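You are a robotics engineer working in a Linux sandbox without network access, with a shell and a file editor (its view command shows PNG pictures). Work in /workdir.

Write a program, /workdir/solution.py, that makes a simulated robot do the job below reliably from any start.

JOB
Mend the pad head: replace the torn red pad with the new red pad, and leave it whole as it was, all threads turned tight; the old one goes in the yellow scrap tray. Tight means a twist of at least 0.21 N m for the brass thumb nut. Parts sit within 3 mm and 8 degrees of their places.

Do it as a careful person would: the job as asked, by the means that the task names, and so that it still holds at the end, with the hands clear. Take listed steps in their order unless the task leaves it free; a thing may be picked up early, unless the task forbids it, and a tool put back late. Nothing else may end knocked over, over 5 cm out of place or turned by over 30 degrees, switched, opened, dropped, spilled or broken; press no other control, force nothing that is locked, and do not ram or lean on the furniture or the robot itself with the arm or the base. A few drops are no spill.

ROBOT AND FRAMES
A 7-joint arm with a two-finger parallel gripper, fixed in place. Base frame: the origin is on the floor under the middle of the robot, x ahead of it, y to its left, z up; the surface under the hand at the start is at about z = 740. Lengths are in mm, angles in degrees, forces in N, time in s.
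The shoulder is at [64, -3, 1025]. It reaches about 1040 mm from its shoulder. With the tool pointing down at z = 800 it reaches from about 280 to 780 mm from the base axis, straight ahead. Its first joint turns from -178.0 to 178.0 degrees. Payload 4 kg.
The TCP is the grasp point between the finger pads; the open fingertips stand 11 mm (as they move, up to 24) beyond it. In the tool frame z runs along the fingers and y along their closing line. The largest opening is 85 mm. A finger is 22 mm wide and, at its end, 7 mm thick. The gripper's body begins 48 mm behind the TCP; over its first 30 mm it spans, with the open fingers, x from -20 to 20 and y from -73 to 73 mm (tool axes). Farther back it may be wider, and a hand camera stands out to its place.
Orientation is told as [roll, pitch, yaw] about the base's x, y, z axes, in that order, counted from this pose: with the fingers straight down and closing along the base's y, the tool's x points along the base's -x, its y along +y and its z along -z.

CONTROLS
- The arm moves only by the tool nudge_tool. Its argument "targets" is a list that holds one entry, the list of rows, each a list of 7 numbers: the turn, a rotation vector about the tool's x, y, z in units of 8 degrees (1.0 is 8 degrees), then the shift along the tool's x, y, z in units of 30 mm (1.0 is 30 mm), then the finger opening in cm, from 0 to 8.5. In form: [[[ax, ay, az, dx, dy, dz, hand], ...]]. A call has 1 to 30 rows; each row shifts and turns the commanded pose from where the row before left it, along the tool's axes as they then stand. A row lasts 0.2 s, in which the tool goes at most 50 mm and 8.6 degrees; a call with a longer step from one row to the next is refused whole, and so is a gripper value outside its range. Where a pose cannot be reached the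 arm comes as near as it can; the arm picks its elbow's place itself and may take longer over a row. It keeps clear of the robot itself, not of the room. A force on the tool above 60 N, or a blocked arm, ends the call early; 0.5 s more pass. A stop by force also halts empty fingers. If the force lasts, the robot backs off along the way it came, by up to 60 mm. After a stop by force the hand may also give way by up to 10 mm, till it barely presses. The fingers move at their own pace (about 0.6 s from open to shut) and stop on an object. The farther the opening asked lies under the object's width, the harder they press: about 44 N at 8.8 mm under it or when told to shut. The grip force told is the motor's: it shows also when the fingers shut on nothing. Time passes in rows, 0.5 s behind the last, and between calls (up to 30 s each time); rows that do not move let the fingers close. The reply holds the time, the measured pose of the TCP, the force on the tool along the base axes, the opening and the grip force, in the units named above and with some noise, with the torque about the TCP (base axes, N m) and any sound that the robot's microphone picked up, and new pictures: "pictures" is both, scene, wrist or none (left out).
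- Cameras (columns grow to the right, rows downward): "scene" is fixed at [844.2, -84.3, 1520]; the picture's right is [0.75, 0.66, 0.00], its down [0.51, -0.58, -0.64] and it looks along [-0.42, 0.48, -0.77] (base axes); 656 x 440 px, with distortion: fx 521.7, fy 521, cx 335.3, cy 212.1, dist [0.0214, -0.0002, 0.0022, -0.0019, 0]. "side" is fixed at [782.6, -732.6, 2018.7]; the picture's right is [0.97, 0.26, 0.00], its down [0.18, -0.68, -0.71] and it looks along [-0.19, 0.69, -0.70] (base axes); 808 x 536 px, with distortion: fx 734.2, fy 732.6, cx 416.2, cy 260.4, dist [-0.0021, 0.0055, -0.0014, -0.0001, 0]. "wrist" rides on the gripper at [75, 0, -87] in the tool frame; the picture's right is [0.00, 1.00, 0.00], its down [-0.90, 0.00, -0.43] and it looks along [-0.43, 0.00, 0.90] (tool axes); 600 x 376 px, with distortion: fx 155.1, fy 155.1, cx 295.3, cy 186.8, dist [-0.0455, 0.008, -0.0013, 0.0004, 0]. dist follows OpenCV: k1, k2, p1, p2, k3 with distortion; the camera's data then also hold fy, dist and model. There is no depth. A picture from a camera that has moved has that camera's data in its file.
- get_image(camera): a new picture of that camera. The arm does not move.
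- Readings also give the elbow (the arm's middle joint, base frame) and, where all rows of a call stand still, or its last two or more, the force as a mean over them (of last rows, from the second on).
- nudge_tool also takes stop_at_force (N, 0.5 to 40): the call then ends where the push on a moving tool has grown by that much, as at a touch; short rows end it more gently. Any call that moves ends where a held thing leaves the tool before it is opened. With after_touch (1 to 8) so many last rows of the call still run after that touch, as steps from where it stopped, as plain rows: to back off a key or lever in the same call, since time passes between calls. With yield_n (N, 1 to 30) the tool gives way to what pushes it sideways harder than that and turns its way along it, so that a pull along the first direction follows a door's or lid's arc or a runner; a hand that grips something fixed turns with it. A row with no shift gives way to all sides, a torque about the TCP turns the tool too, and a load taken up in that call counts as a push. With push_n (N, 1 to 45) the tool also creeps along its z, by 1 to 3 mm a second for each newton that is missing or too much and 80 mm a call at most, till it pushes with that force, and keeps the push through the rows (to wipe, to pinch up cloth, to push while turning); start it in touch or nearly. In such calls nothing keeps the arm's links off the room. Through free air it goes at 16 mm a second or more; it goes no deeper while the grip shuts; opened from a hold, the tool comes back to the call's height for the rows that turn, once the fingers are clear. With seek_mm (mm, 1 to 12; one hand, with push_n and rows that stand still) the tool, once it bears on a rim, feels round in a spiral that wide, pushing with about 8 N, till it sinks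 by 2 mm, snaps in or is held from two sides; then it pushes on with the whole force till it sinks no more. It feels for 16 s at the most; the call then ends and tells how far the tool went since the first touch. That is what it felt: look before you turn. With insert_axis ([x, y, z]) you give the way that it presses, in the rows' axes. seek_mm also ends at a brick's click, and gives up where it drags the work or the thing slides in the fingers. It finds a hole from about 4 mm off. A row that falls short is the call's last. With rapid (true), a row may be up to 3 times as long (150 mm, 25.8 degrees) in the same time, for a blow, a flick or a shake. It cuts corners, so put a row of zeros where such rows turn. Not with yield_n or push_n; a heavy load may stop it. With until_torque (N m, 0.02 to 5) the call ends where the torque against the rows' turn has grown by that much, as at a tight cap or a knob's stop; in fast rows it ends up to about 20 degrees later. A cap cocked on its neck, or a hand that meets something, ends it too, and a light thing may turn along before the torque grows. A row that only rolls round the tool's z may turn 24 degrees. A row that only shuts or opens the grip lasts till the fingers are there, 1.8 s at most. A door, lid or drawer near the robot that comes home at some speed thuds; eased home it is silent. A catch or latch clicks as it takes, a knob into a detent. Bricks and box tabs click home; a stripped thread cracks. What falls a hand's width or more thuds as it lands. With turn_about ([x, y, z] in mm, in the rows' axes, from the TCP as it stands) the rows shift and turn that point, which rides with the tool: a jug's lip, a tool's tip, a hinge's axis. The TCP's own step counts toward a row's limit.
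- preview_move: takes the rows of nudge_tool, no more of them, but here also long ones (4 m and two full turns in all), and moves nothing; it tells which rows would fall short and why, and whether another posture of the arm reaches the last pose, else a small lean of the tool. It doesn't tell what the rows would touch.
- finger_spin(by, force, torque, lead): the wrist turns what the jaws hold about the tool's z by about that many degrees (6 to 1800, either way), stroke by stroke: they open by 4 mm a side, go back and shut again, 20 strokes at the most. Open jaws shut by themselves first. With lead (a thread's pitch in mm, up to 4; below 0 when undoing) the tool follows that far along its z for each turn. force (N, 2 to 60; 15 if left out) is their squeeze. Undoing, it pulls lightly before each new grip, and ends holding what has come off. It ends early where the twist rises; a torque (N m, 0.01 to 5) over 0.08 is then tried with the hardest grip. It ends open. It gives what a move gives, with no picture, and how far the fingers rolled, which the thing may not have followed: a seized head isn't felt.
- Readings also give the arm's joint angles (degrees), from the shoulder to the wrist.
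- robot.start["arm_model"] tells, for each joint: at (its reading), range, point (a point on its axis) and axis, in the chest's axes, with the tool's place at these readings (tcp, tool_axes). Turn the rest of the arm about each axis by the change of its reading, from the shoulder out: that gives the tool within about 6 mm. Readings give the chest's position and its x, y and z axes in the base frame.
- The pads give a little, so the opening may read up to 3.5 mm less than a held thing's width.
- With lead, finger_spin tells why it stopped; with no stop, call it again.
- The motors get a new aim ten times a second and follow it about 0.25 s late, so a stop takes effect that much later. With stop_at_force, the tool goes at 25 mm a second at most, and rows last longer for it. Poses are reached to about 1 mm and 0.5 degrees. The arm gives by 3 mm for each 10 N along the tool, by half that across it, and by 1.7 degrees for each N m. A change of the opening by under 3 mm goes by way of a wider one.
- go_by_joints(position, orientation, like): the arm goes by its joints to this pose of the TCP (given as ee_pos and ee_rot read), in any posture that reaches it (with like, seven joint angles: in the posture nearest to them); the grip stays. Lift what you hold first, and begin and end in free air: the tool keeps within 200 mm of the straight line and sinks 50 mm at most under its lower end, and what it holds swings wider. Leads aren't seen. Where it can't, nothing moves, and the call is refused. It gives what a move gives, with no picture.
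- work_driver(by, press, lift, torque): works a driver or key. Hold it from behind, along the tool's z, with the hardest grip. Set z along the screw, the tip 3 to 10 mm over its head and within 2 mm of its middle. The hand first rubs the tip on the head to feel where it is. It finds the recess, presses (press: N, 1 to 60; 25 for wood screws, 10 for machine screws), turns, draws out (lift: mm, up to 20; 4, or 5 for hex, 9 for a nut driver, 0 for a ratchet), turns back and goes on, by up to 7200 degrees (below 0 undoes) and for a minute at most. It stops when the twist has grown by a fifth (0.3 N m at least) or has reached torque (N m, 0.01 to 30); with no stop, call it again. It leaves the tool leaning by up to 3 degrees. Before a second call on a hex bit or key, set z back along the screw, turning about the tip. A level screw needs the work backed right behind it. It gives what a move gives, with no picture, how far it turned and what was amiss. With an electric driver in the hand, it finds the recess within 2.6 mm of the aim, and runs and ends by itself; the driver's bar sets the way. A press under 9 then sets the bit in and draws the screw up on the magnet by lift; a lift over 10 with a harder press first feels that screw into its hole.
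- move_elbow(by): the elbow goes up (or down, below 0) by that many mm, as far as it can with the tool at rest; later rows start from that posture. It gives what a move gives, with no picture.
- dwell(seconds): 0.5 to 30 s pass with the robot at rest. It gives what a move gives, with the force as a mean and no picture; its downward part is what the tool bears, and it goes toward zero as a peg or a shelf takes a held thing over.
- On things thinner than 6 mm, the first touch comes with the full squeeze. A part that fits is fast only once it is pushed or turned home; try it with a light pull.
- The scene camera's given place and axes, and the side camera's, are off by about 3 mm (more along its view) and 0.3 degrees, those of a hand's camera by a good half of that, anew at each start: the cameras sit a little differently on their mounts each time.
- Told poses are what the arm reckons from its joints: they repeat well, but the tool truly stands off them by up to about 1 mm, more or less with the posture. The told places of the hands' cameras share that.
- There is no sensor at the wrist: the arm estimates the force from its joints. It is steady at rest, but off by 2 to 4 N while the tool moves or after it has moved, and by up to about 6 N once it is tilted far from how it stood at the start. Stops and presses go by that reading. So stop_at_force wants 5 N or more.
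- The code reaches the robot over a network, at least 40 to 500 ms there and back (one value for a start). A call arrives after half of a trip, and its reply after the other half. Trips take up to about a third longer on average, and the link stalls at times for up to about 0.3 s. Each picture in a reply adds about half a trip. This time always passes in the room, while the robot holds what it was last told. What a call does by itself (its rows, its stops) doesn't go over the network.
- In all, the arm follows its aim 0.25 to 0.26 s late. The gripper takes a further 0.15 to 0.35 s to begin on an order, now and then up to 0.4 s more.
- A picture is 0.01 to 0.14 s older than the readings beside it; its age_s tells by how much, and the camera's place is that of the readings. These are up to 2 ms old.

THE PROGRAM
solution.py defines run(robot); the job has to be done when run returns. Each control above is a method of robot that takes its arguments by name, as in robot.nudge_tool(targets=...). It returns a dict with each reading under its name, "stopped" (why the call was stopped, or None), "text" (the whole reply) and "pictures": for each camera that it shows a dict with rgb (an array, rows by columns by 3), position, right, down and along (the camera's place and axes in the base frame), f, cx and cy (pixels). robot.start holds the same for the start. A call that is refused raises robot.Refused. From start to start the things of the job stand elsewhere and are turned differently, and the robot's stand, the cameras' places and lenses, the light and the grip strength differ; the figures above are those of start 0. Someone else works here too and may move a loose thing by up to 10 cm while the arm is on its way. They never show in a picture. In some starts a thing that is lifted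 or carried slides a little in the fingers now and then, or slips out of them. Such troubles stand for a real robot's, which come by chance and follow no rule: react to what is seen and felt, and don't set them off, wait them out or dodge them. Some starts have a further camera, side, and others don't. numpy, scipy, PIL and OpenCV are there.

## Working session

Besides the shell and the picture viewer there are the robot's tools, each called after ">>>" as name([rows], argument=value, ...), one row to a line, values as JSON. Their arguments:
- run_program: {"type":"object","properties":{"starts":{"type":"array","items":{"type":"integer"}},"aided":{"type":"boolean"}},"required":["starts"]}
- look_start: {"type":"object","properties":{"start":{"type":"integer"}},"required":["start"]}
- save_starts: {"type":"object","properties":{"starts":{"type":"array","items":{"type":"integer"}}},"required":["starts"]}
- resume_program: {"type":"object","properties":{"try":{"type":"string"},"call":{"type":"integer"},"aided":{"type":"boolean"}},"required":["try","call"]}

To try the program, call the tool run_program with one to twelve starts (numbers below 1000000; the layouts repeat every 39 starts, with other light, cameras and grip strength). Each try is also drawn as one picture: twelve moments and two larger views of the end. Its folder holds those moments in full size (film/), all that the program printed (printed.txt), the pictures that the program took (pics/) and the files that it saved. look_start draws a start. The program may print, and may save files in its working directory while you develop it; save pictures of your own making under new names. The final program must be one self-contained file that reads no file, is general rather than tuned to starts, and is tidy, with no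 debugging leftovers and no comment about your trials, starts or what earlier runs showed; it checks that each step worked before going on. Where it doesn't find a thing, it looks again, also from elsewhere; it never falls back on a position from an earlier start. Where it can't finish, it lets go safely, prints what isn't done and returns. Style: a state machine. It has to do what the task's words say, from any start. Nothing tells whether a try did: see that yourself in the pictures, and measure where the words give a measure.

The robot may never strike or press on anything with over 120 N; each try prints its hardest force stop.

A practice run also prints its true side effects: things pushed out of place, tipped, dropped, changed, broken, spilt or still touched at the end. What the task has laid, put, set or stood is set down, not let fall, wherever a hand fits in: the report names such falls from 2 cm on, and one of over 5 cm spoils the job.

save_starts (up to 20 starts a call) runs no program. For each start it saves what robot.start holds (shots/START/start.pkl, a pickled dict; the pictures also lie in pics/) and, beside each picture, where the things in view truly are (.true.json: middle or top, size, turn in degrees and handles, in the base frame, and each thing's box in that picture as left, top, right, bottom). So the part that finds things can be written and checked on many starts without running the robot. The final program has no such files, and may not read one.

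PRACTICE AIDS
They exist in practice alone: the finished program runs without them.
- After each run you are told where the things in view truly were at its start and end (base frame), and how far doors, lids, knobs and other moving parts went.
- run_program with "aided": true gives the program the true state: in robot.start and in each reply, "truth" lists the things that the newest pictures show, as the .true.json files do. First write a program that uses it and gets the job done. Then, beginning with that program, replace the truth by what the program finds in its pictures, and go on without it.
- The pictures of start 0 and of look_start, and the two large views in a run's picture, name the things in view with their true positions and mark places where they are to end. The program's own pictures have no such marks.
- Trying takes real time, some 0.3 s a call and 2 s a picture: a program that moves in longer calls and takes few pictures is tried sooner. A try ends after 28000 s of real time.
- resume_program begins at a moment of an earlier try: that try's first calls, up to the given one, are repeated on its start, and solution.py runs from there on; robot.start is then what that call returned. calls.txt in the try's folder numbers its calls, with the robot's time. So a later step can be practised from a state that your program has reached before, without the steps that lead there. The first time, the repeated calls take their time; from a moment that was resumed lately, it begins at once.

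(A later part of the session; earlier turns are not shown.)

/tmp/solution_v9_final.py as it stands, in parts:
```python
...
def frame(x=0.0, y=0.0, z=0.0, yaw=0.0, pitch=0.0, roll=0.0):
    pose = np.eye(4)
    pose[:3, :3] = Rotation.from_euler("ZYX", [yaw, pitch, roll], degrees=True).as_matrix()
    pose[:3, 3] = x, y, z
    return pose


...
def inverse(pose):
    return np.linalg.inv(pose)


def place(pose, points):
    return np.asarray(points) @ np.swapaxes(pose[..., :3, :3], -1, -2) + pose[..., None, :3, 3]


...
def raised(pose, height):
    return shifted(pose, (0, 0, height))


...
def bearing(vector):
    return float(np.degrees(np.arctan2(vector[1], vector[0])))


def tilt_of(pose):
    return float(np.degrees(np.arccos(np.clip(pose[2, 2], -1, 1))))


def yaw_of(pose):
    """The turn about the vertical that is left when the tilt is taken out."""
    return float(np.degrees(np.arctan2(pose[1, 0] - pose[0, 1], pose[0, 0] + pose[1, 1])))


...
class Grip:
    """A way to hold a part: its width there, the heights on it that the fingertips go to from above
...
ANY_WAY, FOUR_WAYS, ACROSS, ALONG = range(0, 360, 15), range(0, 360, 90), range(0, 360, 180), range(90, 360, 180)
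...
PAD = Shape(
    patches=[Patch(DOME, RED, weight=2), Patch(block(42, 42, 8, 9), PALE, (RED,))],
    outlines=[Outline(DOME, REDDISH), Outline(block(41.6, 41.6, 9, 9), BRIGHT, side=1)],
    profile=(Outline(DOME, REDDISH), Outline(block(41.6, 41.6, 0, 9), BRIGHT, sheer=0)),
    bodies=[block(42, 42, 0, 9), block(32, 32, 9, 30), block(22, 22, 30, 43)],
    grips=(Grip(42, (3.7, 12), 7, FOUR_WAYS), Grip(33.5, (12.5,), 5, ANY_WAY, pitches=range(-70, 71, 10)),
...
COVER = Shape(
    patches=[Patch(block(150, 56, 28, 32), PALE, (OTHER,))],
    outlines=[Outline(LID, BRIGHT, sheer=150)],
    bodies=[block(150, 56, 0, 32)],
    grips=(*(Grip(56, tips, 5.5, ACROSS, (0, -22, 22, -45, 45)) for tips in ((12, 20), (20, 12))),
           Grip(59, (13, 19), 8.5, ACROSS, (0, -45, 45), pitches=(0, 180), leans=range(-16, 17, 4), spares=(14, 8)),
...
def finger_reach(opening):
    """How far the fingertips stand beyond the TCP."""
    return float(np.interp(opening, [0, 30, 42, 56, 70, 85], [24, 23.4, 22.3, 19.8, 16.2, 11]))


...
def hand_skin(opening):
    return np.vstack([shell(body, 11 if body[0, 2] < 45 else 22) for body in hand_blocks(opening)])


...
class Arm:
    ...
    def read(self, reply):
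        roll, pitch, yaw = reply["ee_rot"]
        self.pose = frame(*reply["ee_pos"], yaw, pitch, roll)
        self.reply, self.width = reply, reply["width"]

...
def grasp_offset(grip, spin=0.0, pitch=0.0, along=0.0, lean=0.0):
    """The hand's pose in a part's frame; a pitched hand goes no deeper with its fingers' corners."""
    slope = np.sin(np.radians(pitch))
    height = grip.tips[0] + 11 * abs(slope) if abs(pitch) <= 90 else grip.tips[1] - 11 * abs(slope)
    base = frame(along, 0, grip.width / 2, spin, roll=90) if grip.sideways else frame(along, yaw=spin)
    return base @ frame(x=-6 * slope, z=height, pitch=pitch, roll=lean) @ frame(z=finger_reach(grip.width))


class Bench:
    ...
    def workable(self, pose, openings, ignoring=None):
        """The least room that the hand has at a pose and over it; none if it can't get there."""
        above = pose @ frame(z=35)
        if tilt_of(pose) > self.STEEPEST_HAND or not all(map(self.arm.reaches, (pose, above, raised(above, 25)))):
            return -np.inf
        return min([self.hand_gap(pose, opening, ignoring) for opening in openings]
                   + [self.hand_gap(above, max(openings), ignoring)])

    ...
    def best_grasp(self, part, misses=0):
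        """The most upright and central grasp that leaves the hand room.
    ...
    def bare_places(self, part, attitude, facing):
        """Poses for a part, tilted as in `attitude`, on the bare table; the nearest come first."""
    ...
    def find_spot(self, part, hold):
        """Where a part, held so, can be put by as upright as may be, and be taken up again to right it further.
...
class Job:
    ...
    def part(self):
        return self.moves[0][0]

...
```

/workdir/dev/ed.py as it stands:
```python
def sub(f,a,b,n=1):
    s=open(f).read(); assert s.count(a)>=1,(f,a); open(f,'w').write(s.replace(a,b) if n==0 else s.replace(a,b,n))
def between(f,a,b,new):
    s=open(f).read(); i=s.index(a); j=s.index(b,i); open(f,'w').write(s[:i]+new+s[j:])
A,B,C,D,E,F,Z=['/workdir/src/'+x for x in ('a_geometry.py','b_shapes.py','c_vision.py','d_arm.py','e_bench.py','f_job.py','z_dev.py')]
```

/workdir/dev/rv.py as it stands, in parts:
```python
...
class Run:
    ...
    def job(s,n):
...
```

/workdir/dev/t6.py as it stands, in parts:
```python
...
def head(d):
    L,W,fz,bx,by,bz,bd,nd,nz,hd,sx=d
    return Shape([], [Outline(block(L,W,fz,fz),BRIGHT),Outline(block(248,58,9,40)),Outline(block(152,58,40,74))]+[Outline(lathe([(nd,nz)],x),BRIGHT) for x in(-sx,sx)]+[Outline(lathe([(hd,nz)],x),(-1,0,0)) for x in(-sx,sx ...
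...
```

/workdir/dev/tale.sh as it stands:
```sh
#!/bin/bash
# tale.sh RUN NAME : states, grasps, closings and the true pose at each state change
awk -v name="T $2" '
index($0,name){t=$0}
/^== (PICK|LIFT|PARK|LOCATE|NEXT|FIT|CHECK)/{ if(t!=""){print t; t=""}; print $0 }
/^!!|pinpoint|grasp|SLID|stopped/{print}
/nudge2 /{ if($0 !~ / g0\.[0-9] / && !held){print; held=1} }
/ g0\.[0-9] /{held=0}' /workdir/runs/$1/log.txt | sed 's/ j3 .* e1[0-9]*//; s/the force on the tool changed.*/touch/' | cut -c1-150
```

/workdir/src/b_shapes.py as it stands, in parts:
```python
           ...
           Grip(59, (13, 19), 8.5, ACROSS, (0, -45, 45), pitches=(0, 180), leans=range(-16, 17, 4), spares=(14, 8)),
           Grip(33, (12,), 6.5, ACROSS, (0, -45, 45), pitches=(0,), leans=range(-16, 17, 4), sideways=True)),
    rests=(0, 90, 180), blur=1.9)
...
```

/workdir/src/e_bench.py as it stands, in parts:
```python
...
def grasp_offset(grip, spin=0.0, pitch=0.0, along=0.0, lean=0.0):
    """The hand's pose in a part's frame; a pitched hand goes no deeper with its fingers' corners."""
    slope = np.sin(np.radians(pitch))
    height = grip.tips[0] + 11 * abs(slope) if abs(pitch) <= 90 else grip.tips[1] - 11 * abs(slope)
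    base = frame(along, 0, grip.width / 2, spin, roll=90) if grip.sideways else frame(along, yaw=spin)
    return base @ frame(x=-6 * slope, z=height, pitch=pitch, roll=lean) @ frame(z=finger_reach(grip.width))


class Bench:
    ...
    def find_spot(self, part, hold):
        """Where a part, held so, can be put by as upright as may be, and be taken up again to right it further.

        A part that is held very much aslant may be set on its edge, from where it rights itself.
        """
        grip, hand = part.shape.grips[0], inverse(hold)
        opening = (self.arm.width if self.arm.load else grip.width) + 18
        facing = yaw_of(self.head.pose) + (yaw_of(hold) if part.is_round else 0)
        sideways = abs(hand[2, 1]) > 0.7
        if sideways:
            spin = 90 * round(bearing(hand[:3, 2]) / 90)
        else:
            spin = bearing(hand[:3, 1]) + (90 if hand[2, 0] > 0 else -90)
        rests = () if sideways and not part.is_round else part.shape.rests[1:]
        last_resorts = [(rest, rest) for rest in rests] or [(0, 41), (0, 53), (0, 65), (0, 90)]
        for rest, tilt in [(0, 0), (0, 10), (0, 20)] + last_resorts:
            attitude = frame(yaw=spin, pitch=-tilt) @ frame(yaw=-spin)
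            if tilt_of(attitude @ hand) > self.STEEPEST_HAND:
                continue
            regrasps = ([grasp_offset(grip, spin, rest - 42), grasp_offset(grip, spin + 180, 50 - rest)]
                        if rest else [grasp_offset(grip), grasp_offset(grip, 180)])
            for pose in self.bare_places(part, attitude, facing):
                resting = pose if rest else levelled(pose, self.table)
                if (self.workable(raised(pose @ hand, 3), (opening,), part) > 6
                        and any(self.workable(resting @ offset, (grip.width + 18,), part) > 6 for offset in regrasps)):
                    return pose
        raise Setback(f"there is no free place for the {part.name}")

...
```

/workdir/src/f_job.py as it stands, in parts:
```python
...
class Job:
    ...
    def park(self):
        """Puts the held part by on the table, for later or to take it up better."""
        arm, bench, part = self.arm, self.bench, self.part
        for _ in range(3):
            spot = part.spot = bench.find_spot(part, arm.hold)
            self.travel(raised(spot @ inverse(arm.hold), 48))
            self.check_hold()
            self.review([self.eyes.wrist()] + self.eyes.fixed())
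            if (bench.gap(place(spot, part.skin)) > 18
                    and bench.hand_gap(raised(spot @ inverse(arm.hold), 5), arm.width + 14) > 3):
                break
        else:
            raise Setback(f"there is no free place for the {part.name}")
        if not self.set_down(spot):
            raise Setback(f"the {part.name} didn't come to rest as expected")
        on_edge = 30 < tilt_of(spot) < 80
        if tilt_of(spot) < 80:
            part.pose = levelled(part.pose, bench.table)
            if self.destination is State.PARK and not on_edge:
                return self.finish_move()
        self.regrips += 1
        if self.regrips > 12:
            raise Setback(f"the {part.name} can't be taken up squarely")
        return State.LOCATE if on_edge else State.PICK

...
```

```bash
cd /workdir && export OMP_NUM_THREADS=1 && cat > /tmp/e1.py <<'EOF'
exec(open('/workdir/dev/ed.py').read())
sub(B,'''           Grip(33, (12,), 6.5''','''           Grip(64, (11, 21), 8, ACROSS, (0, -45, 45), pitches=(0, 180), leans=(-36, -27, 27, 36), spares=(14, 8)),
           Grip(33, (12,), 6.5''')
sub(E,'''        last_resorts = [(rest, rest) for rest in rests] or [(0, 41), (0, 53), (0, 65), (0, 90)]
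        for rest, tilt in [(0, 0), (0, 10), (0, 20)] + last_resorts:
''','''        lying = [(rest, rest + beyond) for beyond in (0, 12, 24) for rest in rests]
        for rest, tilt in [(0, 0), (0, 10), (0, 20)] + (lying or [(0, 41), (0, 53), (0, 65), (0, 90)]):
''')
sub(F,'''        on_edge = 30 < tilt_of(spot) < 80
''','''        on_edge = tilt_of(spot) > 30 and round(tilt_of(spot)) not in part.shape.rests
''')
EOF
python3 /tmp/e1.py; cat dev/rv.py | head -60; cat dev/drop2.py; cat /tmp/stop.py; cat build.py
```

```text
# views of a run by call number: R=Run('011_start60'); R.view(332); R.state(330)
exec(open('/workdir/dev/pins.py').read())
import re,ast
class Run:
    def __init__(s,name):
        s.dir=f'/workdir/runs/{name}'; s.calls={}; k=0; last=None
        names=sorted((f.split('/')[-1][:-4] for f in glob.glob(s.dir+'/pics/*.png') if '/000_' not in f),key=lambda x:int(x.split('_')[0]))
        for l in open(s.dir+'/log.txt'):
            m=re.match(r'  #(\d+) ',l)
            if not m or 'REFUSED' in l: continue
            p=re.search(r' p(\[.*?\]) r(\[.*?\]).* w([-\d.]+) g',l)
            if p:
                r=ast.literal_eval(p[2]); last=dict(pose=frame(*ast.literal_eval(p[1]),r[2],r[1],r[0]),width=float(p[3]))
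            c=dict(last or {}); cam=re.search(r"'(?:pictures|camera)': '(\w+)'",l)
            if cam: c['pic']=names[k]; k+=1; c['cam']=cam[1]; assert c['pic'].endswith(cam[1])
            s.calls[int(m[1])]=c
        s.gains={f.split('_')[-1][:-4]:white_balance(cv2.imread(f)[...,::-1]) for f in glob.glob(s.dir+'/pics/000_*.png')}
        s.states=[]; f=open(s.dir+'/states.pkl','rb')
        try:
            while True: s.states.append(pickle.loads(zlib.decompress(pickle.load(f))))
        except EOFError: pass
        s.start=int(name.split('start')[1])
    def picture(s,n):
        c=s.calls[n]; p=json.load(open(f"{s.dir}/pics/{c['pic']}.json")); p['rgb']=cv2.imread(f"{s.dir}/pics/{c['pic']}.png")[...,::-1].copy(); return p
    def view(s,n):
        c=s.calls[n]; v=View(s.picture(n),s.gains[c['cam']])
        if c['cam']=='wrist': v=v.corrected(s.raw(n)['eyes']['correction'])
        for b in hand_blocks(c['width'])[:7 if c['cam']=='wrist' else 99]: v.hide(place(c['pose'],b))
        v.hand=c['pose']; return v
    def raw(s,n): return [x for x in s.states if x['n']<=n][-1]
    def job(s,n):
        st=s.raw(n); r=R(); r.start=load(s.start%39)[0]; r.Refused=KeyError; j=Job(r); b=j.bench
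        j.arm.reply=dict(j.arm.reply); j.arm.reply['joint angles']=[0]*6+[90]
        for t in st['things']:
            th=b.add(t['name'],SH[t['shape'][1]],t['pose']); th.seat,th.spot=t['seat'],t['spot']
        b.table,b.room,b.head=st['bench']['table'],st['bench']['room'],b.things[0]; j.tray=b.things[1]; b.head.shape=FIXTURE
        if st['job']['moves']: j.moves=[(b.things[m[1][0][1]],State[m[1][1][1]]) for m in st['job']['moves'][1]]
        j.arm.hold=st['arm']['hold']; j.arm.pose=st['arm']['pose']; j.arm.aim=st['arm']['aim']; j.arm.opening=st['arm']['opening']; j.arm.width=st['arm']['width']
        j.arm.load=b.things[st['arm']['load'][1]] if st['arm']['load'] else None
        return j
# dev only: let parts go while they are carried over the head's edge (once a move at most)
_follow = Arm.follow
_RNG = []; _JOB = []
_ji = Job.__init__
def _job_init(s, robot): _ji(s, robot); _JOB.append(s)
Job.__init__ = _job_init
def _dropping(s, poses, **k):
    if not _RNG: _RNG.append(np.random.default_rng(int(abs(s.pose[0, 3]) * 10) + DROP_SEED))
    r = _RNG[0]
    if s.load and len(poses) > 8 and not k and _JOB[0].tries == 0 and r.random() < DROP_P[s.load.name.split()[-1]]:
        uv = np.abs(place(inverse(_JOB[0].bench.head.pose), np.array([(p @ s.hold)[:3, 3] for p in poses])))
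        ok = [i for i in range(2, len(poses)) if uv[i, 0] < 170 and 6 < uv[i, 1] < 55]
        if ok:
            n = max(int(r.choice(ok)) - 1, 1)
            _follow(s, poses[:n]); lost, s.load = s.load, None; keep = s.opening; s.opening = s.width + 16
            _follow(s, poses[n:n + 3]); s.opening = keep; lost.pose = s.pose @ s.hold
            raise Setback(f"the {lost.name} was DROPPED")
    return _follow(s, poses, **k)
Arm.follow = _dropping
DROP_P, DROP_SEED = dict(cover=0.7, plate=0.7, pad=0.8, nut=0.4), 23
STOP_AT = lambda s, name: s.part is s.plate
"""build.py final | dev [extra.py ...] [resume RUN CALL]"""
import sys,glob,pickle,zlib,base64
s=''.join(open(f).read() for f in sorted(glob.glob('/workdir/src/[a-y]_*.py')))
a=sys.argv[1:]
if a[0]=='dev':
    s+=open('/workdir/src/z_dev.py').read()
    if 'resume' in a:
        k=a.index('resume'); f=open(f'/workdir/runs/{a[k+1]}/states.pkl','rb'); blob=None
        try:
            while True:
                b=pickle.load(f); st=pickle.loads(zlib.decompress(b))
                if st['n']==int(a[k+2]) and blob is None: blob=b; print('resume at',st['state'])
        except EOFError: pass
        s+=f'RESUME = {base64.b64encode(blob)!r}\n'
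    for x in a[1:]:
        if x.endswith('.py'): s+=open(x).read()
open('/workdir/solution.py','w').write(s); compile(s,'solution.py','exec'); print(len(s.split('\n')),'lines')
```

```bash
cd /workdir && export OMP_NUM_THREADS=1 && cat > /tmp/t1.py <<'EOF'
exec(open('/workdir/dev/rv.py').read())
def six(p): return np.r_[p[:3, 3], Rotation.from_matrix(p[:3, :3]).as_euler('ZYX', degrees=True)]
j=Run('030_start20').job(360); t=time.time(); sp=j.bench.find_spot(j.part,j.arm.hold); print('20',six(sp),tilt_of(sp),tilt_of(sp@inverse(j.arm.hold)),time.time()-t)
j=Run('030_start33').job(171); t=time.time(); g=j.bench.best_grasp(j.part,0); print('33',g.grip.width,six(g.offset),tilt_of(j.part.pose@g.offset),time.time()-t)
sp=j.bench.find_spot(j.part,inverse(g.offset)); print(six(sp))
# dead ends
j=Run('030_start20').job(221); b=j.bench
import warnings; warnings.simplefilter('ignore')
for name in ('torn pad','thumb nut','clamp plate','dust cover'):
    part=[t for t in b.things if t.name==name][0]
    for k,grip in enumerate(part.shape.grips):
        out=[]
        for pitch in [p for p in grip.pitches if p>=0 and p%20==0]:
            for lean in sorted({grip.leans[0],grip.leans[-1]}):
                off=grasp_offset(grip,grip.spins[0],pitch,grip.alongs[0],lean); j.arm.load=part; j.arm.width=grip.width; t=time.time()
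                try: r=round(tilt_of(b.find_spot(part,inverse(off))))
                except Setback: r='XX'
                out.append(f'{pitch}/{lean}:{r}({time.time()-t:.0f}s)')
        print(name,k,' '.join(out))
EOF
python3 /tmp/t1.py
```

```text
Traceback (most recent call last):
  File "/tmp/t1.py", line 3, in <module>
    j=Run('030_start20').job(360); t=time.time(); sp=j.bench.find_spot(j.part,j.arm.hold); print('20',six(sp),tilt_of(sp),tilt_of(sp@inverse(j.arm.hold)),time.time()-t)
                                                     ~~~~~~~~~~~~~~~~~^^^^^^^^^^^^^^^^^^^
  File "/workdir/src/e_bench.py", line 214, in find_spot
    raise Setback(f"there is no free place for the {part.name}")
Setback: there is no free place for the torn pad
```

```bash
cd /workdir && export OMP_NUM_THREADS=1 && cat > /tmp/t2.py <<'EOF'
exec(open('/workdir/dev/rv.py').read())
def six(p): return np.r_[p[:3, 3], Rotation.from_matrix(p[:3, :3]).as_euler('ZYX', degrees=True)]
j=Run('030_start20').job(360); b=j.bench; part=j.part; hold=j.arm.hold; hand=inverse(hold); grip=PAD.grips[0]
print(hand)
spin = bearing(hand[:3, 1]) + (90 if hand[2, 0] > 0 else -90); print(spin)
for tilt in (105,117,129):
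    att=frame(yaw=spin, pitch=-tilt) @ frame(yaw=-spin); print(tilt, tilt_of(att@hand))
    n=0; A=[];B=[]
    for pose in b.bare_places(part,att,yaw_of(b.head.pose)+yaw_of(hold)):
        n+=1
        A.append(b.workable(raised(pose @ hand, 3), (60,), part))
        B.append(max(b.workable(pose @ o, (60,), part) for o in [grasp_offset(grip, spin, 63), grasp_offset(grip, spin + 180, -55)]))
        if n==1: print(place(raised(pose@hand,3),hand_skin(60))[:,2].min()-b.table)
        if n>300: break
    A=np.array(A);B=np.array(B);print(n,(A>6).sum(),(B>6).sum(),((A>6)&(B>6)).sum())
EOF
python3 /tmp/t2.py
```

```text
[[ -0.94   0.     0.34   5.45]
 [  0.     1.     0.     0.08]
 [ -0.34   0.    -0.94 -13.73]
 [  0.     0.     0.     1.  ]]
-0.05621510873469049
105 55.023834419525876
13.293205484648183
301 0 51 0
117 43.02400696060667
22.121974714207226
301 74 0 0
129 31.024281269675903
29.639905703866475
301 82 0 0
```

```bash
cd /workdir && export OMP_NUM_THREADS=1 && python3 - <<'EOF'
exec(open('/workdir/dev/ed.py').read())
sub(E,"grasp_offset(grip, spin, rest - 42), grasp_offset(grip, spin + 180, 50 - rest)","grasp_offset(grip, spin, tilt - 42), grasp_offset(grip, spin + 180, 50 - tilt)")
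EOF
timeout 550 python3 /tmp/t1.py
```

```text
20 [ 522.3   254.56  769.53  133.5   -63.   -179.89] 117.0 43.02400696060667 0.19207119941711426
33 64 [  0.   -10.43  25.35   0.     0.    36.  ] 4.0100498497368635 0.28202080726623535
[ 721.09  268.28  752.92 -135.    -10.      0.  ]
torn pad 0 0/0:0(1s) 20/0:0(1s) 40/0:0(1s) 60/0:10(1s) 80/0:105(1s) 100/0:105(1s) 120/0:105(1s) 140/0:105(1s) 160/0:117(1s) 180/0:129(1s)
torn pad 1 0/0:0(1s) 20/0:0(1s) 40/0:0(1s) 60/0:10(1s)
torn pad 2 0/0:105(1s) 20/0:105(0s) 40/0:117(4s)
thumb nut 0 0/0:0(0s) 20/0:0(0s) 40/0:0(1s) 60/0:10(1s) 80/0:90(1s) 100/0:90(2s) 120/0:90(2s) 140/0:90(1s) 160/0:180(0s) 180/0:180(1s)
thumb nut 1 0/0:90(1s)
clamp plate 0 0/0:0(1s) 20/0:0(1s) 40/0:0(1s) 60/0:10(0s) 80/0:41(1s) 100/0:53(1s) 120/0:90(1s) 140/0:90(1s) 160/0:XX(0s) 180/0:XX(0s)
clamp plate 1 0/0:0(1s) 20/0:10(2s)
clamp plate 2 0/0:65(4s)
dust cover 0 0/0:0(0s) 20/0:0(0s) 40/0:0(0s) 60/0:10(0s) 80/0:90(1s) 100/0:90(1s) 120/0:90(1s) 140/0:90(1s) 160/0:180(1s) 180/0:180(0s)
dust cover 1 0/0:0(0s) 20/0:0(0s) 40/0:0(0s) 60/0:10(0s) 80/0:90(1s) 100/0:90(1s) 120/0:90(1s) 140/0:90(1s) 160/0:180(0s) 180/0:180(0s)
dust cover 2 0/-16:0(0s) 0/16:0(0s) 180/-16:180(0s) 180/16:180(1s)
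dust cover 3 0/-36:10(2s) 0/36:10(2s) 180/-36:156(5s) 180/36:156(4s)
dust cover 4 0/-16:41(0s) 0/16:53(1s)
```

```bash
cd /workdir && export OMP_NUM_THREADS=1 && python3 - <<'EOF'
exec(open('/workdir/dev/ed.py').read())
sub(E,'''        sideways = abs(hand[2, 1]) > 0.7
        if sideways:
''','''        lean = np.degrees(np.arcsin(min(abs(hand[2, 1]), 1)))
        if lean > 20:
''')
sub(E,"rests = () if sideways and not","rests = () if lean > 45 and not")
sub(E,"for beyond in (0, 12, 24) for","for beyond in (0, 12, 24, -24) for")
sub(E,"[(0, 0), (0, 10), (0, 20)] + (lying","[(0, 0), (0, 10), (0, 20)] + (lying")
EOF
cat > /tmp/t3.py <<'EOF'
exec(open('/workdir/dev/rv.py').read())
import warnings; warnings.simplefilter('ignore')
def six(p): return np.r_[p[:3, 3], Rotation.from_matrix(p[:3, :3]).as_euler('ZYX', degrees=True)]
j=Run('030_start33').job(171); b=j.bench; part=j.part
grip=COVER.grips[3]
for pitch in grip.pitches:
  for lean in grip.leans:
    off=grasp_offset(grip,0,pitch,0,lean); j.arm.load=part; j.arm.width=64; t=time.time()
    try: sp=b.find_spot(part,inverse(off)); print(pitch,lean,six(sp),round(tilt_of(sp@off)),round(time.time()-t))
    except Setback: print(pitch,lean,'XX')
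EOF
python3 /tmp/t3.py
```

```text
0 -36 [ 112.95  706.65  744.76 -135.     -0.     10.  ] 26 7
0 -27 [721.09 239.99 744.76  90.     0.    10.  ] 17 7
0 27 [148.31 657.16 744.76 -45.     0.   -10.  ] 17 7
0 36 [148.31 657.16 744.76 -45.     0.   -10.  ] 26 6
180 -36 [692.8  409.7  780.52   0.     0.   156.  ] 12 13
180 -27 XX
180 27 [ 148.31  685.44  780.52   90.     -0.   -156.  ] 3 15
180 36 [ 169.52  664.23  778.49   90.     -0.   -114.  ] 30 11
```

```bash
cd /workdir && export OMP_NUM_THREADS=1 && python3 - <<'EOF'
exec(open('/workdir/dev/ed.py').read())
sub(E,"for beyond in (0, 12, 24, -24) for","for beyond in (0, 12, 24) for")
sub(B,"Grip(64, (11, 21), 8, ACROSS, (0, -45, 45), pitches=(0, 180), leans","Grip(64, (11,), 8, ACROSS, (0, -45, 45), pitches=(0,), leans")
EOF
echo "STOP_AT = lambda s, name: s.part is not s.cover" > /tmp/stop.py; python3 build.py dev /tmp/stop.py resume 030_start33 171
```

```text
resume at PICK
1710 lines
```

>>> resume_program(try="030_start33", call=171, aided=true)

```text
start 33: the program ran to its end; ended at 710 s after 78 calls; force stops 0; side effects: none; picture: runs/032_start33/film.png
truly, at the start (base frame, mm): blue printing pad middle [433.0, 572.0, 783.0], turned -45.0 degrees; new red pad middle [334.0, 730.0, 761.0], turned 172.0 degrees; white printing pad middle [500.0, 504.0, 783.0], turned -45.0 degrees; clamp plate middle [466.0, 538.0, 777.0], turned -45.0 degrees; dust cover middle [466.0, 538.0, 796.0], turned -45.0 degrees; brass thumb nut middle [392.0, 612.0, 788.0], turned -45.0 degrees; brass thumb nut middle [541.0, 463.0, 788.0], turned -45.0 degrees; torn red pad middle [466.0, 538.0, 783.0], turned -45.0 degrees; yellow scrap tray top [547.0, 294.0, 744.0], turned -53.0 degrees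; scrap tray middle [547.0, 294.0, 760.0], turned -53.0 degrees; pad head middle [466.0, 538.0, 771.0], turned -45.0 degrees
truly, at the end (base frame, mm): blue printing pad middle [433.0, 572.0, 783.0], turned -45.0 degrees; new red pad middle [334.0, 730.0, 761.0], turned 172.0 degrees; white printing pad middle [501.0, 504.0, 783.0], turned -45.0 degrees; clamp plate middle [467.0, 538.0, 777.0], turned -45.0 degrees; dust cover middle [156.0, 650.0, 756.0], turned -45.0 degrees; brass thumb nut middle [392.0, 612.0, 788.0], turned -45.0 degrees; brass thumb nut middle [541.0, 464.0, 788.0], turned -45.0 degrees; torn red pad middle [467.0, 538.0, 783.0], turned -45.0 degrees; yellow scrap tray top [547.0, 294.0, 744.0], turned -53.0 degrees; pad head middle [467.0, 538.0, 771.0], turned -45.0 degrees
Stopped, because the arm stopped short: stopped in row 2: the held thing left the tool; the commanded pose is now the measured one. Not done: thumb nut not taken off; thumb nut not taken off; clamp plate not taken off; torn pad not put in the tray; new pad not fitted; clamp plate not fitted; thumb nut not fitted; thumb nut not fitted; dust cover not fitted
PICK#178
```

```bash
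cd /workdir && dev/tale.sh 032_start33 "dust cover" | head -40; grep -E "#17[5-9] " runs/032_start33/log.txt | cut -c1-200; echo "STOP_AT = lambda s, name: s.part is not s.torn_pad" > /tmp/stop.py; python3 build.py dev /tmp/stop.py resume 030_start20 360
```

```text
== PICK dust cover call 171 t 510.5 cpu 1
    grasp w64 (11,) tilt 36 [  0.   -10.43  25.35   0.     0.    36.  ] open 78
  #178 nudge2  t528.5 p[521.1, 505.4, 820.2] r[2.5, 3.5, -49.7] F[-1.09, -2.02, 4.03] Tz-0.06 w56.9 g1.9 stopped in row 2: the held thing left the too
  #178 nudge2  t528.5 p[521.1, 505.4, 820.2] r[2.5, 3.5, -49.7] F[-1.09, -2.02, 4.03] Tz-0.06 w56.9 g1.9 stopped in row 2: the held thing left the too
!! PICK: the arm stopped short: stopped in row 2: the held thing left the tool; the commanded pose is now the measured one
      T dust cover [589.0, 552.0, 756.0] yaw -41.0 tilt 180 z [740.0, 772.0]
== LOCATE dust cover call 180 t 532.5 cpu 1
    pinpoint dust cover sup 1.39 [588.94 551.5  771.9  -41.53   0.   180.  ] tilt 180 cpu 8.4
    pinpoint dust cover sup 1.45 [589.09 551.53 771.9  -41.46   0.   180.  ] tilt 180 cpu 4.2
== PICK dust cover call 196 t 579.4 cpu 14
    grasp w59 (13, 19) tilt 172 [  0.     2.65   0.16 180.     0.   172.  ] open 73
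  #203 nudge2  t601.1 p[587.8, 549.7, 772.1] r[-8.0, 0.0, 138.9] F[-0.24, 0.04, -0.69] Tz-0.29 w58.1 g39.1 
== LIFT dust cover call 203 t 601.1 cpu 15
== LIFT dust cover call 203 t 601.1 cpu 15
      T dust cover [589.0, 551.0, 772.0] yaw -41.0 tilt 180 z [756.0, 788.0]
== PARK dust cover call 204 t 603.2 cpu 15
  #211 nudge14 {'stop_at_force': 6} t616.8 p[684.4, 388.9, 772.1] r[-8.0, 0.0, 89.6] F[-0.8, -1.1, -0.5] Tz0.05 w58.1 g39.0 stopped in row 9: touch
      T dust cover [687.0, 390.0, 756.0] yaw -91.0 tilt 180 z [740.0, 772.0]
== PICK dust cover call 213 t 620.5 cpu 16
    grasp w56 (12, 20) tilt 130 [ 10.57  -0.    -1.15  -0.   -50.   180.  ] open 74
  #220 nudge2  t638.5 p[686.2, 378.9, 772.8] r[-0.2, 50.0, -90.9] F[-3.42, 0.39, -2.0] Tz-0.25 w56.2 g30.3 
== LIFT dust cover call 220 t 638.5 cpu 16
== LIFT dust cover call 220 t 638.5 cpu 16
      T dust cover [687.0, 390.0, 773.0] yaw -91.0 tilt 180 z [757.0, 789.0]
== PARK dust cover call 221 t 640.6 cpu 16
  #229 nudge14 {'stop_at_force': 6} t663.5 p[125.7, 635.6, 825.1] r[0.0, -40.0, 0.1] F[-1.5, -0.2, -1.3] Tz-0.11 w56.2 g24.2 stopped in row 8: touch
      T dust cover [143.0, 636.0, 815.0] yaw 0.0 tilt 90 z [740.0, 890.0]
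== PICK dust cover call 231 t 667.6 cpu 21
    grasp w56 (12, 20) tilt 50 [10.57  0.   33.15  0.   50.    0.  ] open 74
  #238 nudge2  t686.7 p[160.4, 635.7, 826.2] r[-0.2, -40.0, -180.0] F[0.3, 1.97, 0.35] Tz0.32 w56.2 g30.9 
== LIFT dust cover call 238 t 686.7 cpu 21
== LIFT dust cover call 238 t 686.7 cpu 21
      T dust cover [143.0, 636.0, 832.0] yaw 166.0 tilt 90 z [757.0, 907.0]
== PARK dust cover call 239 t 688.8 cpu 21
  #247 nudge14 {'stop_at_force': 6} t705.7 p[163.7, 642.6, 772.5] r[-0.6, 50.1, -45.5] F[0.2, 1.9, -1.1] Tz0.06 w56.2 g30.7 stopped in row 9: touch
      T dust cover [156.0, 650.0, 756.0] yaw -45.0 tilt 0 z [740.0, 772.0]
== NEXT thumb nut call 249 t 709.8 cpu 22
  #175 nudge10 {'stop_at_force': 8.0} t523.3 p[520.6, 504.6, 812.1] r[1.7, 3.3, -49.4] F[1.6, 1.2, 0.1] Tz-0.03 w78.4 g0.1 j3 -7.0 j7 82.6 e1217 
  #176 nudge1  t524.4 p[521.0, 504.8, 813.1] r[1.8, 3.3, -49.4] F[1.02, 2.03, -0.21] Tz-0.07 w78.4 g0.0 j3 -7.0 j7 82.6 e1218 
  #177 nudge2  t525.8 p[520.7, 504.7, 811.2] r[2.1, 3.7, -49.9] F[1.1, -0.2, 0.5] Tz0.02 w78.4 g0.0 j3 -7.1 j7 82.3 e1219 
  #178 nudge2  t528.5 p[521.1, 505.4, 820.2] r[2.5, 3.5, -49.7] F[-1.09, -2.02, 4.03] Tz-0.06 w56.9 g1.9 j3 -7.1 j7 82.3 e1224 stopped in row 2: the held thing left the tool; the commanded pose is now
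  #179 nudge2  t530.2 p[520.2, 504.7, 818.6] r[2.6, 3.5, -49.7] F[0.95, 0.47, 0.24] Tz-0.11 w76.8 g0.0 j3 -7.2 j7 82.3 e1226 
resume at PARK
1710 lines
```

>>> resume_program(try="030_start20", call=360, aided=true)

```text
start 20: the program ran to its end; ended at 1207 s after 69 calls; force stops 0; side effects: none; picture: runs/033_start20/film.png
truly, at the start (base frame, mm): blue printing pad middle [468.0, 536.0, 783.0], turned -45.0 degrees; new red pad middle [403.0, 693.0, 761.0], turned -100.0 degrees; white printing pad middle [536.0, 468.0, 783.0], turned -45.0 degrees; clamp plate middle [502.0, 502.0, 777.0], turned -45.0 degrees; dust cover middle [502.0, 502.0, 796.0], turned -45.0 degrees; brass thumb nut middle [428.0, 576.0, 788.0], turned -45.0 degrees; brass thumb nut middle [576.0, 428.0, 788.0], turned -45.0 degrees; torn red pad middle [502.0, 502.0, 783.0], turned -45.0 degrees; yellow scrap tray top [695.0, 267.0, 744.0], turned -56.0 degrees; pad head middle [502.0, 502.0, 771.0], turned -45.0 degrees; scrap tray middle [695.0, 267.0, 760.0], turned -56.0 degrees
truly, at the end (base frame, mm): blue printing pad middle [467.0, 536.0, 783.0], turned -45.0 degrees; new red pad middle [403.0, 693.0, 761.0], turned -100.0 degrees; white printing pad middle [536.0, 469.0, 783.0], turned -45.0 degrees; clamp plate middle [425.0, 424.0, 746.0], turned -45.0 degrees; dust cover middle [234.0, 573.0, 756.0], turned -45.0 degrees; brass thumb nut middle [658.0, 389.0, 748.0], turned 18.0 degrees; brass thumb nut middle [558.0, 317.0, 748.0], turned 28.0 degrees; torn red pad middle [694.0, 266.0, 765.0], turned -15.0 degrees; yellow scrap tray top [695.0, 267.0, 744.0], turned -56.0 degrees; scrap tray middle [695.0, 267.0, 760.0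], turned -56.0 degrees; pad head middle [501.0, 502.0, 771.0], turned -45.0 degrees
Stopped, because the torn pad didn't come to rest as expected. Not done: new pad not fitted; clamp plate not fitted; thumb nut not fitted; thumb nut not fitted; dust cover not fitted
PARK#395
```

```bash
cd /workdir && export OMP_NUM_THREADS=1 && python3 - <<'EOF'
exec(open('/workdir/dev/ed.py').read())
sub(E,'''    """The hand's pose in a part's frame; a pitched hand goes no deeper with its fingers' corners."""
''','''    """The hand's pose in a part's frame.

    A pitched hand goes no deeper with its fingers' corners; a leaning one turns about its pads.
    """
''')
sub(E,'''    return base @ frame(x=-6 * slope, z=height, pitch=pitch, roll=lean) @ frame(z=finger_reach(grip.width))
''','''    tips = base @ frame(x=-6 * slope, z=height, pitch=pitch)
    return tips @ frame(z=abs(lean) / 4, roll=lean) @ frame(z=finger_reach(grip.width) - abs(lean) / 4)
''')
sub(B,"Grip(64, (11,), 8,","Grip(64, (7,), 8,")
EOF
python3 /tmp/t3.py; echo "STOP_AT = lambda s, name: s.part is not s.cover" > /tmp/stop.py; python3 build.py dev /tmp/stop.py resume 030_start33 171
```

```text
0 -36 [148.31 657.16 749.48 135.     0.    20.  ] 16 10
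0 -27 [721.09 239.99 744.76  90.     0.    10.  ] 17 7
0 27 [148.31 657.16 744.76 -45.     0.   -10.  ] 17 7
0 36 [105.88 671.3  749.48 -45.     0.   -20.  ] 16 10
resume at PICK
1714 lines
```

>>> resume_program(try="030_start33", call=171, aided=true)

```text
start 33: the program ran to its end; ended at 553 s after 19 calls; force stops 0; side effects: none; picture: runs/034_start33/film.png
truly, at the start (base frame, mm): blue printing pad middle [433.0, 572.0, 783.0], turned -45.0 degrees; new red pad middle [334.0, 730.0, 761.0], turned 172.0 degrees; white printing pad middle [500.0, 504.0, 783.0], turned -45.0 degrees; clamp plate middle [466.0, 538.0, 777.0], turned -45.0 degrees; dust cover middle [466.0, 538.0, 796.0], turned -45.0 degrees; brass thumb nut middle [392.0, 612.0, 788.0], turned -45.0 degrees; brass thumb nut middle [541.0, 463.0, 788.0], turned -45.0 degrees; torn red pad middle [466.0, 538.0, 783.0], turned -45.0 degrees; yellow scrap tray top [547.0, 294.0, 744.0], turned -53.0 degrees; scrap tray middle [547.0, 294.0, 760.0], turned -53.0 degrees; pad head middle [466.0, 538.0, 771.0], turned -45.0 degrees
truly, at the end (base frame, mm): blue printing pad middle [433.0, 571.0, 783.0], turned -45.0 degrees; new red pad middle [334.0, 730.0, 761.0], turned 172.0 degrees; white printing pad middle [500.0, 504.0, 783.0], turned -45.0 degrees; clamp plate middle [467.0, 538.0, 777.0], turned -45.0 degrees; dust cover middle [664.0, 368.0, 756.0], turned -44.0 degrees; brass thumb nut middle [392.0, 612.0, 788.0], turned -45.0 degrees; brass thumb nut middle [541.0, 463.0, 788.0], turned -45.0 degrees; torn red pad middle [467.0, 538.0, 783.0], turned -45.0 degrees; yellow scrap tray top [547.0, 294.0, 744.0], turned -53.0 degrees; scrap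 tray middle [547.0, 294.0, 760.0], turned -53.0 degrees; pad head middle [467.0, 538.0, 771.0], turned -45.0 degrees; leaflet middle [705.0, 659.0, 873.0], turned -26.0 degrees
Stopped, because the hand finds no room to take the dust cover. Not done: thumb nut not taken off; thumb nut not taken off; clamp plate not taken off; torn pad not put in the tray; new pad not fitted; clamp plate not fitted; thumb nut not fitted; thumb nut not fitted; dust cover not fitted
```

```bash
cd /workdir && dev/tale.sh 034_start33 "dust cover" | head -24
```

```text
== PICK dust cover call 171 t 510.5 cpu 1
    grasp w64 (7,) tilt 36 [ 45.    -5.14  23.07 180.     0.   -36.  ] open 78
  #178 nudge2  t524.6 p[552.0, 472.7, 803.4] r[-1.9, -3.5, 130.3] F[0.75, 2.02, -0.97] Tz-0.07 w64.0 g39.2 
== LIFT dust cover call 178 t 524.6 cpu 1
== LIFT dust cover call 178 t 524.6 cpu 1
      T dust cover [523.0, 509.0, 814.0] yaw -50.0 tilt 33 z [781.0, 847.0]
== PARK dust cover call 180 t 527.9 cpu 1
  #188 nudge14 {'stop_at_force': 6} t548.9 p[697.7, 337.0, 772.9] r[-15.7, 0.0, 134.6] F[-0.7, -0.2, -0.5] Tz-0.01 w64.0 g38.8 stopped in row 7: touch
      T dust cover [664.0, 368.0, 756.0] yaw -44.0 tilt 0 z [740.0, 772.0]
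== NEXT thumb nut call 190 t 552.7 cpu 9
```

```bash
cd /workdir; cp -r src /tmp/src_v10; for b in 011 013 017 018 024; do grep -H "^!!" runs/${b}_start*/log.txt | sed 's/runs\///; s/\/log.txt//; s/_start/\//' ; done | awk -F'!!' '{c[$2]++} END{for(k in c) print c[k], k}' | sort -rn | cut -c1-140
```

```text
11  PARK: there is no free place for the dust cover
10  LOCATE: the arm stopped short: out of reach
7  PICK: the thumb nut isn't where it was
7  FIT: the dust cover met something over its place
4  LOCATE: the thumb nut isn't seen
3  PARK: the thumb nut slipped out of the fingers
3  PARK: the dust cover didn't come to rest as expected
3  FIT: the dust cover slipped out of the fingers
2  PARK: the clamp plate slipped out of the fingers
2  LIFT: the clamp plate slipped out of the fingers
2  FIT: the thumb nut slipped out of the fingers
2  FIT: the new pad slipped out of the fingers
2  FIT: the clamp plate doesn't go into its place
1  SCRAP: the torn pad slipped out of the fingers
1  RETREAT: the arm stopped short: out of reach
1  PICK: the dust cover isn't where it was
1  PICK: the clamp plate isn't where it was
1  PARK: the new pad slipped out of the fingers
1  PARK: the new pad didn't come to rest as expected
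1  PARK: the dust cover slipped out of the fingers
1  LIFT: the torn pad slipped out of the fingers
1  LIFT: the new pad slipped out of the fingers
1  FIT: the dust cover doesn't go into its place
```

```bash
cd /workdir && sed -i 's/nut=0.4), 23/nut=0.4), 57/' dev/drop2.py && python3 build.py dev dev/drop2.py
```

```text
1732 lines
```

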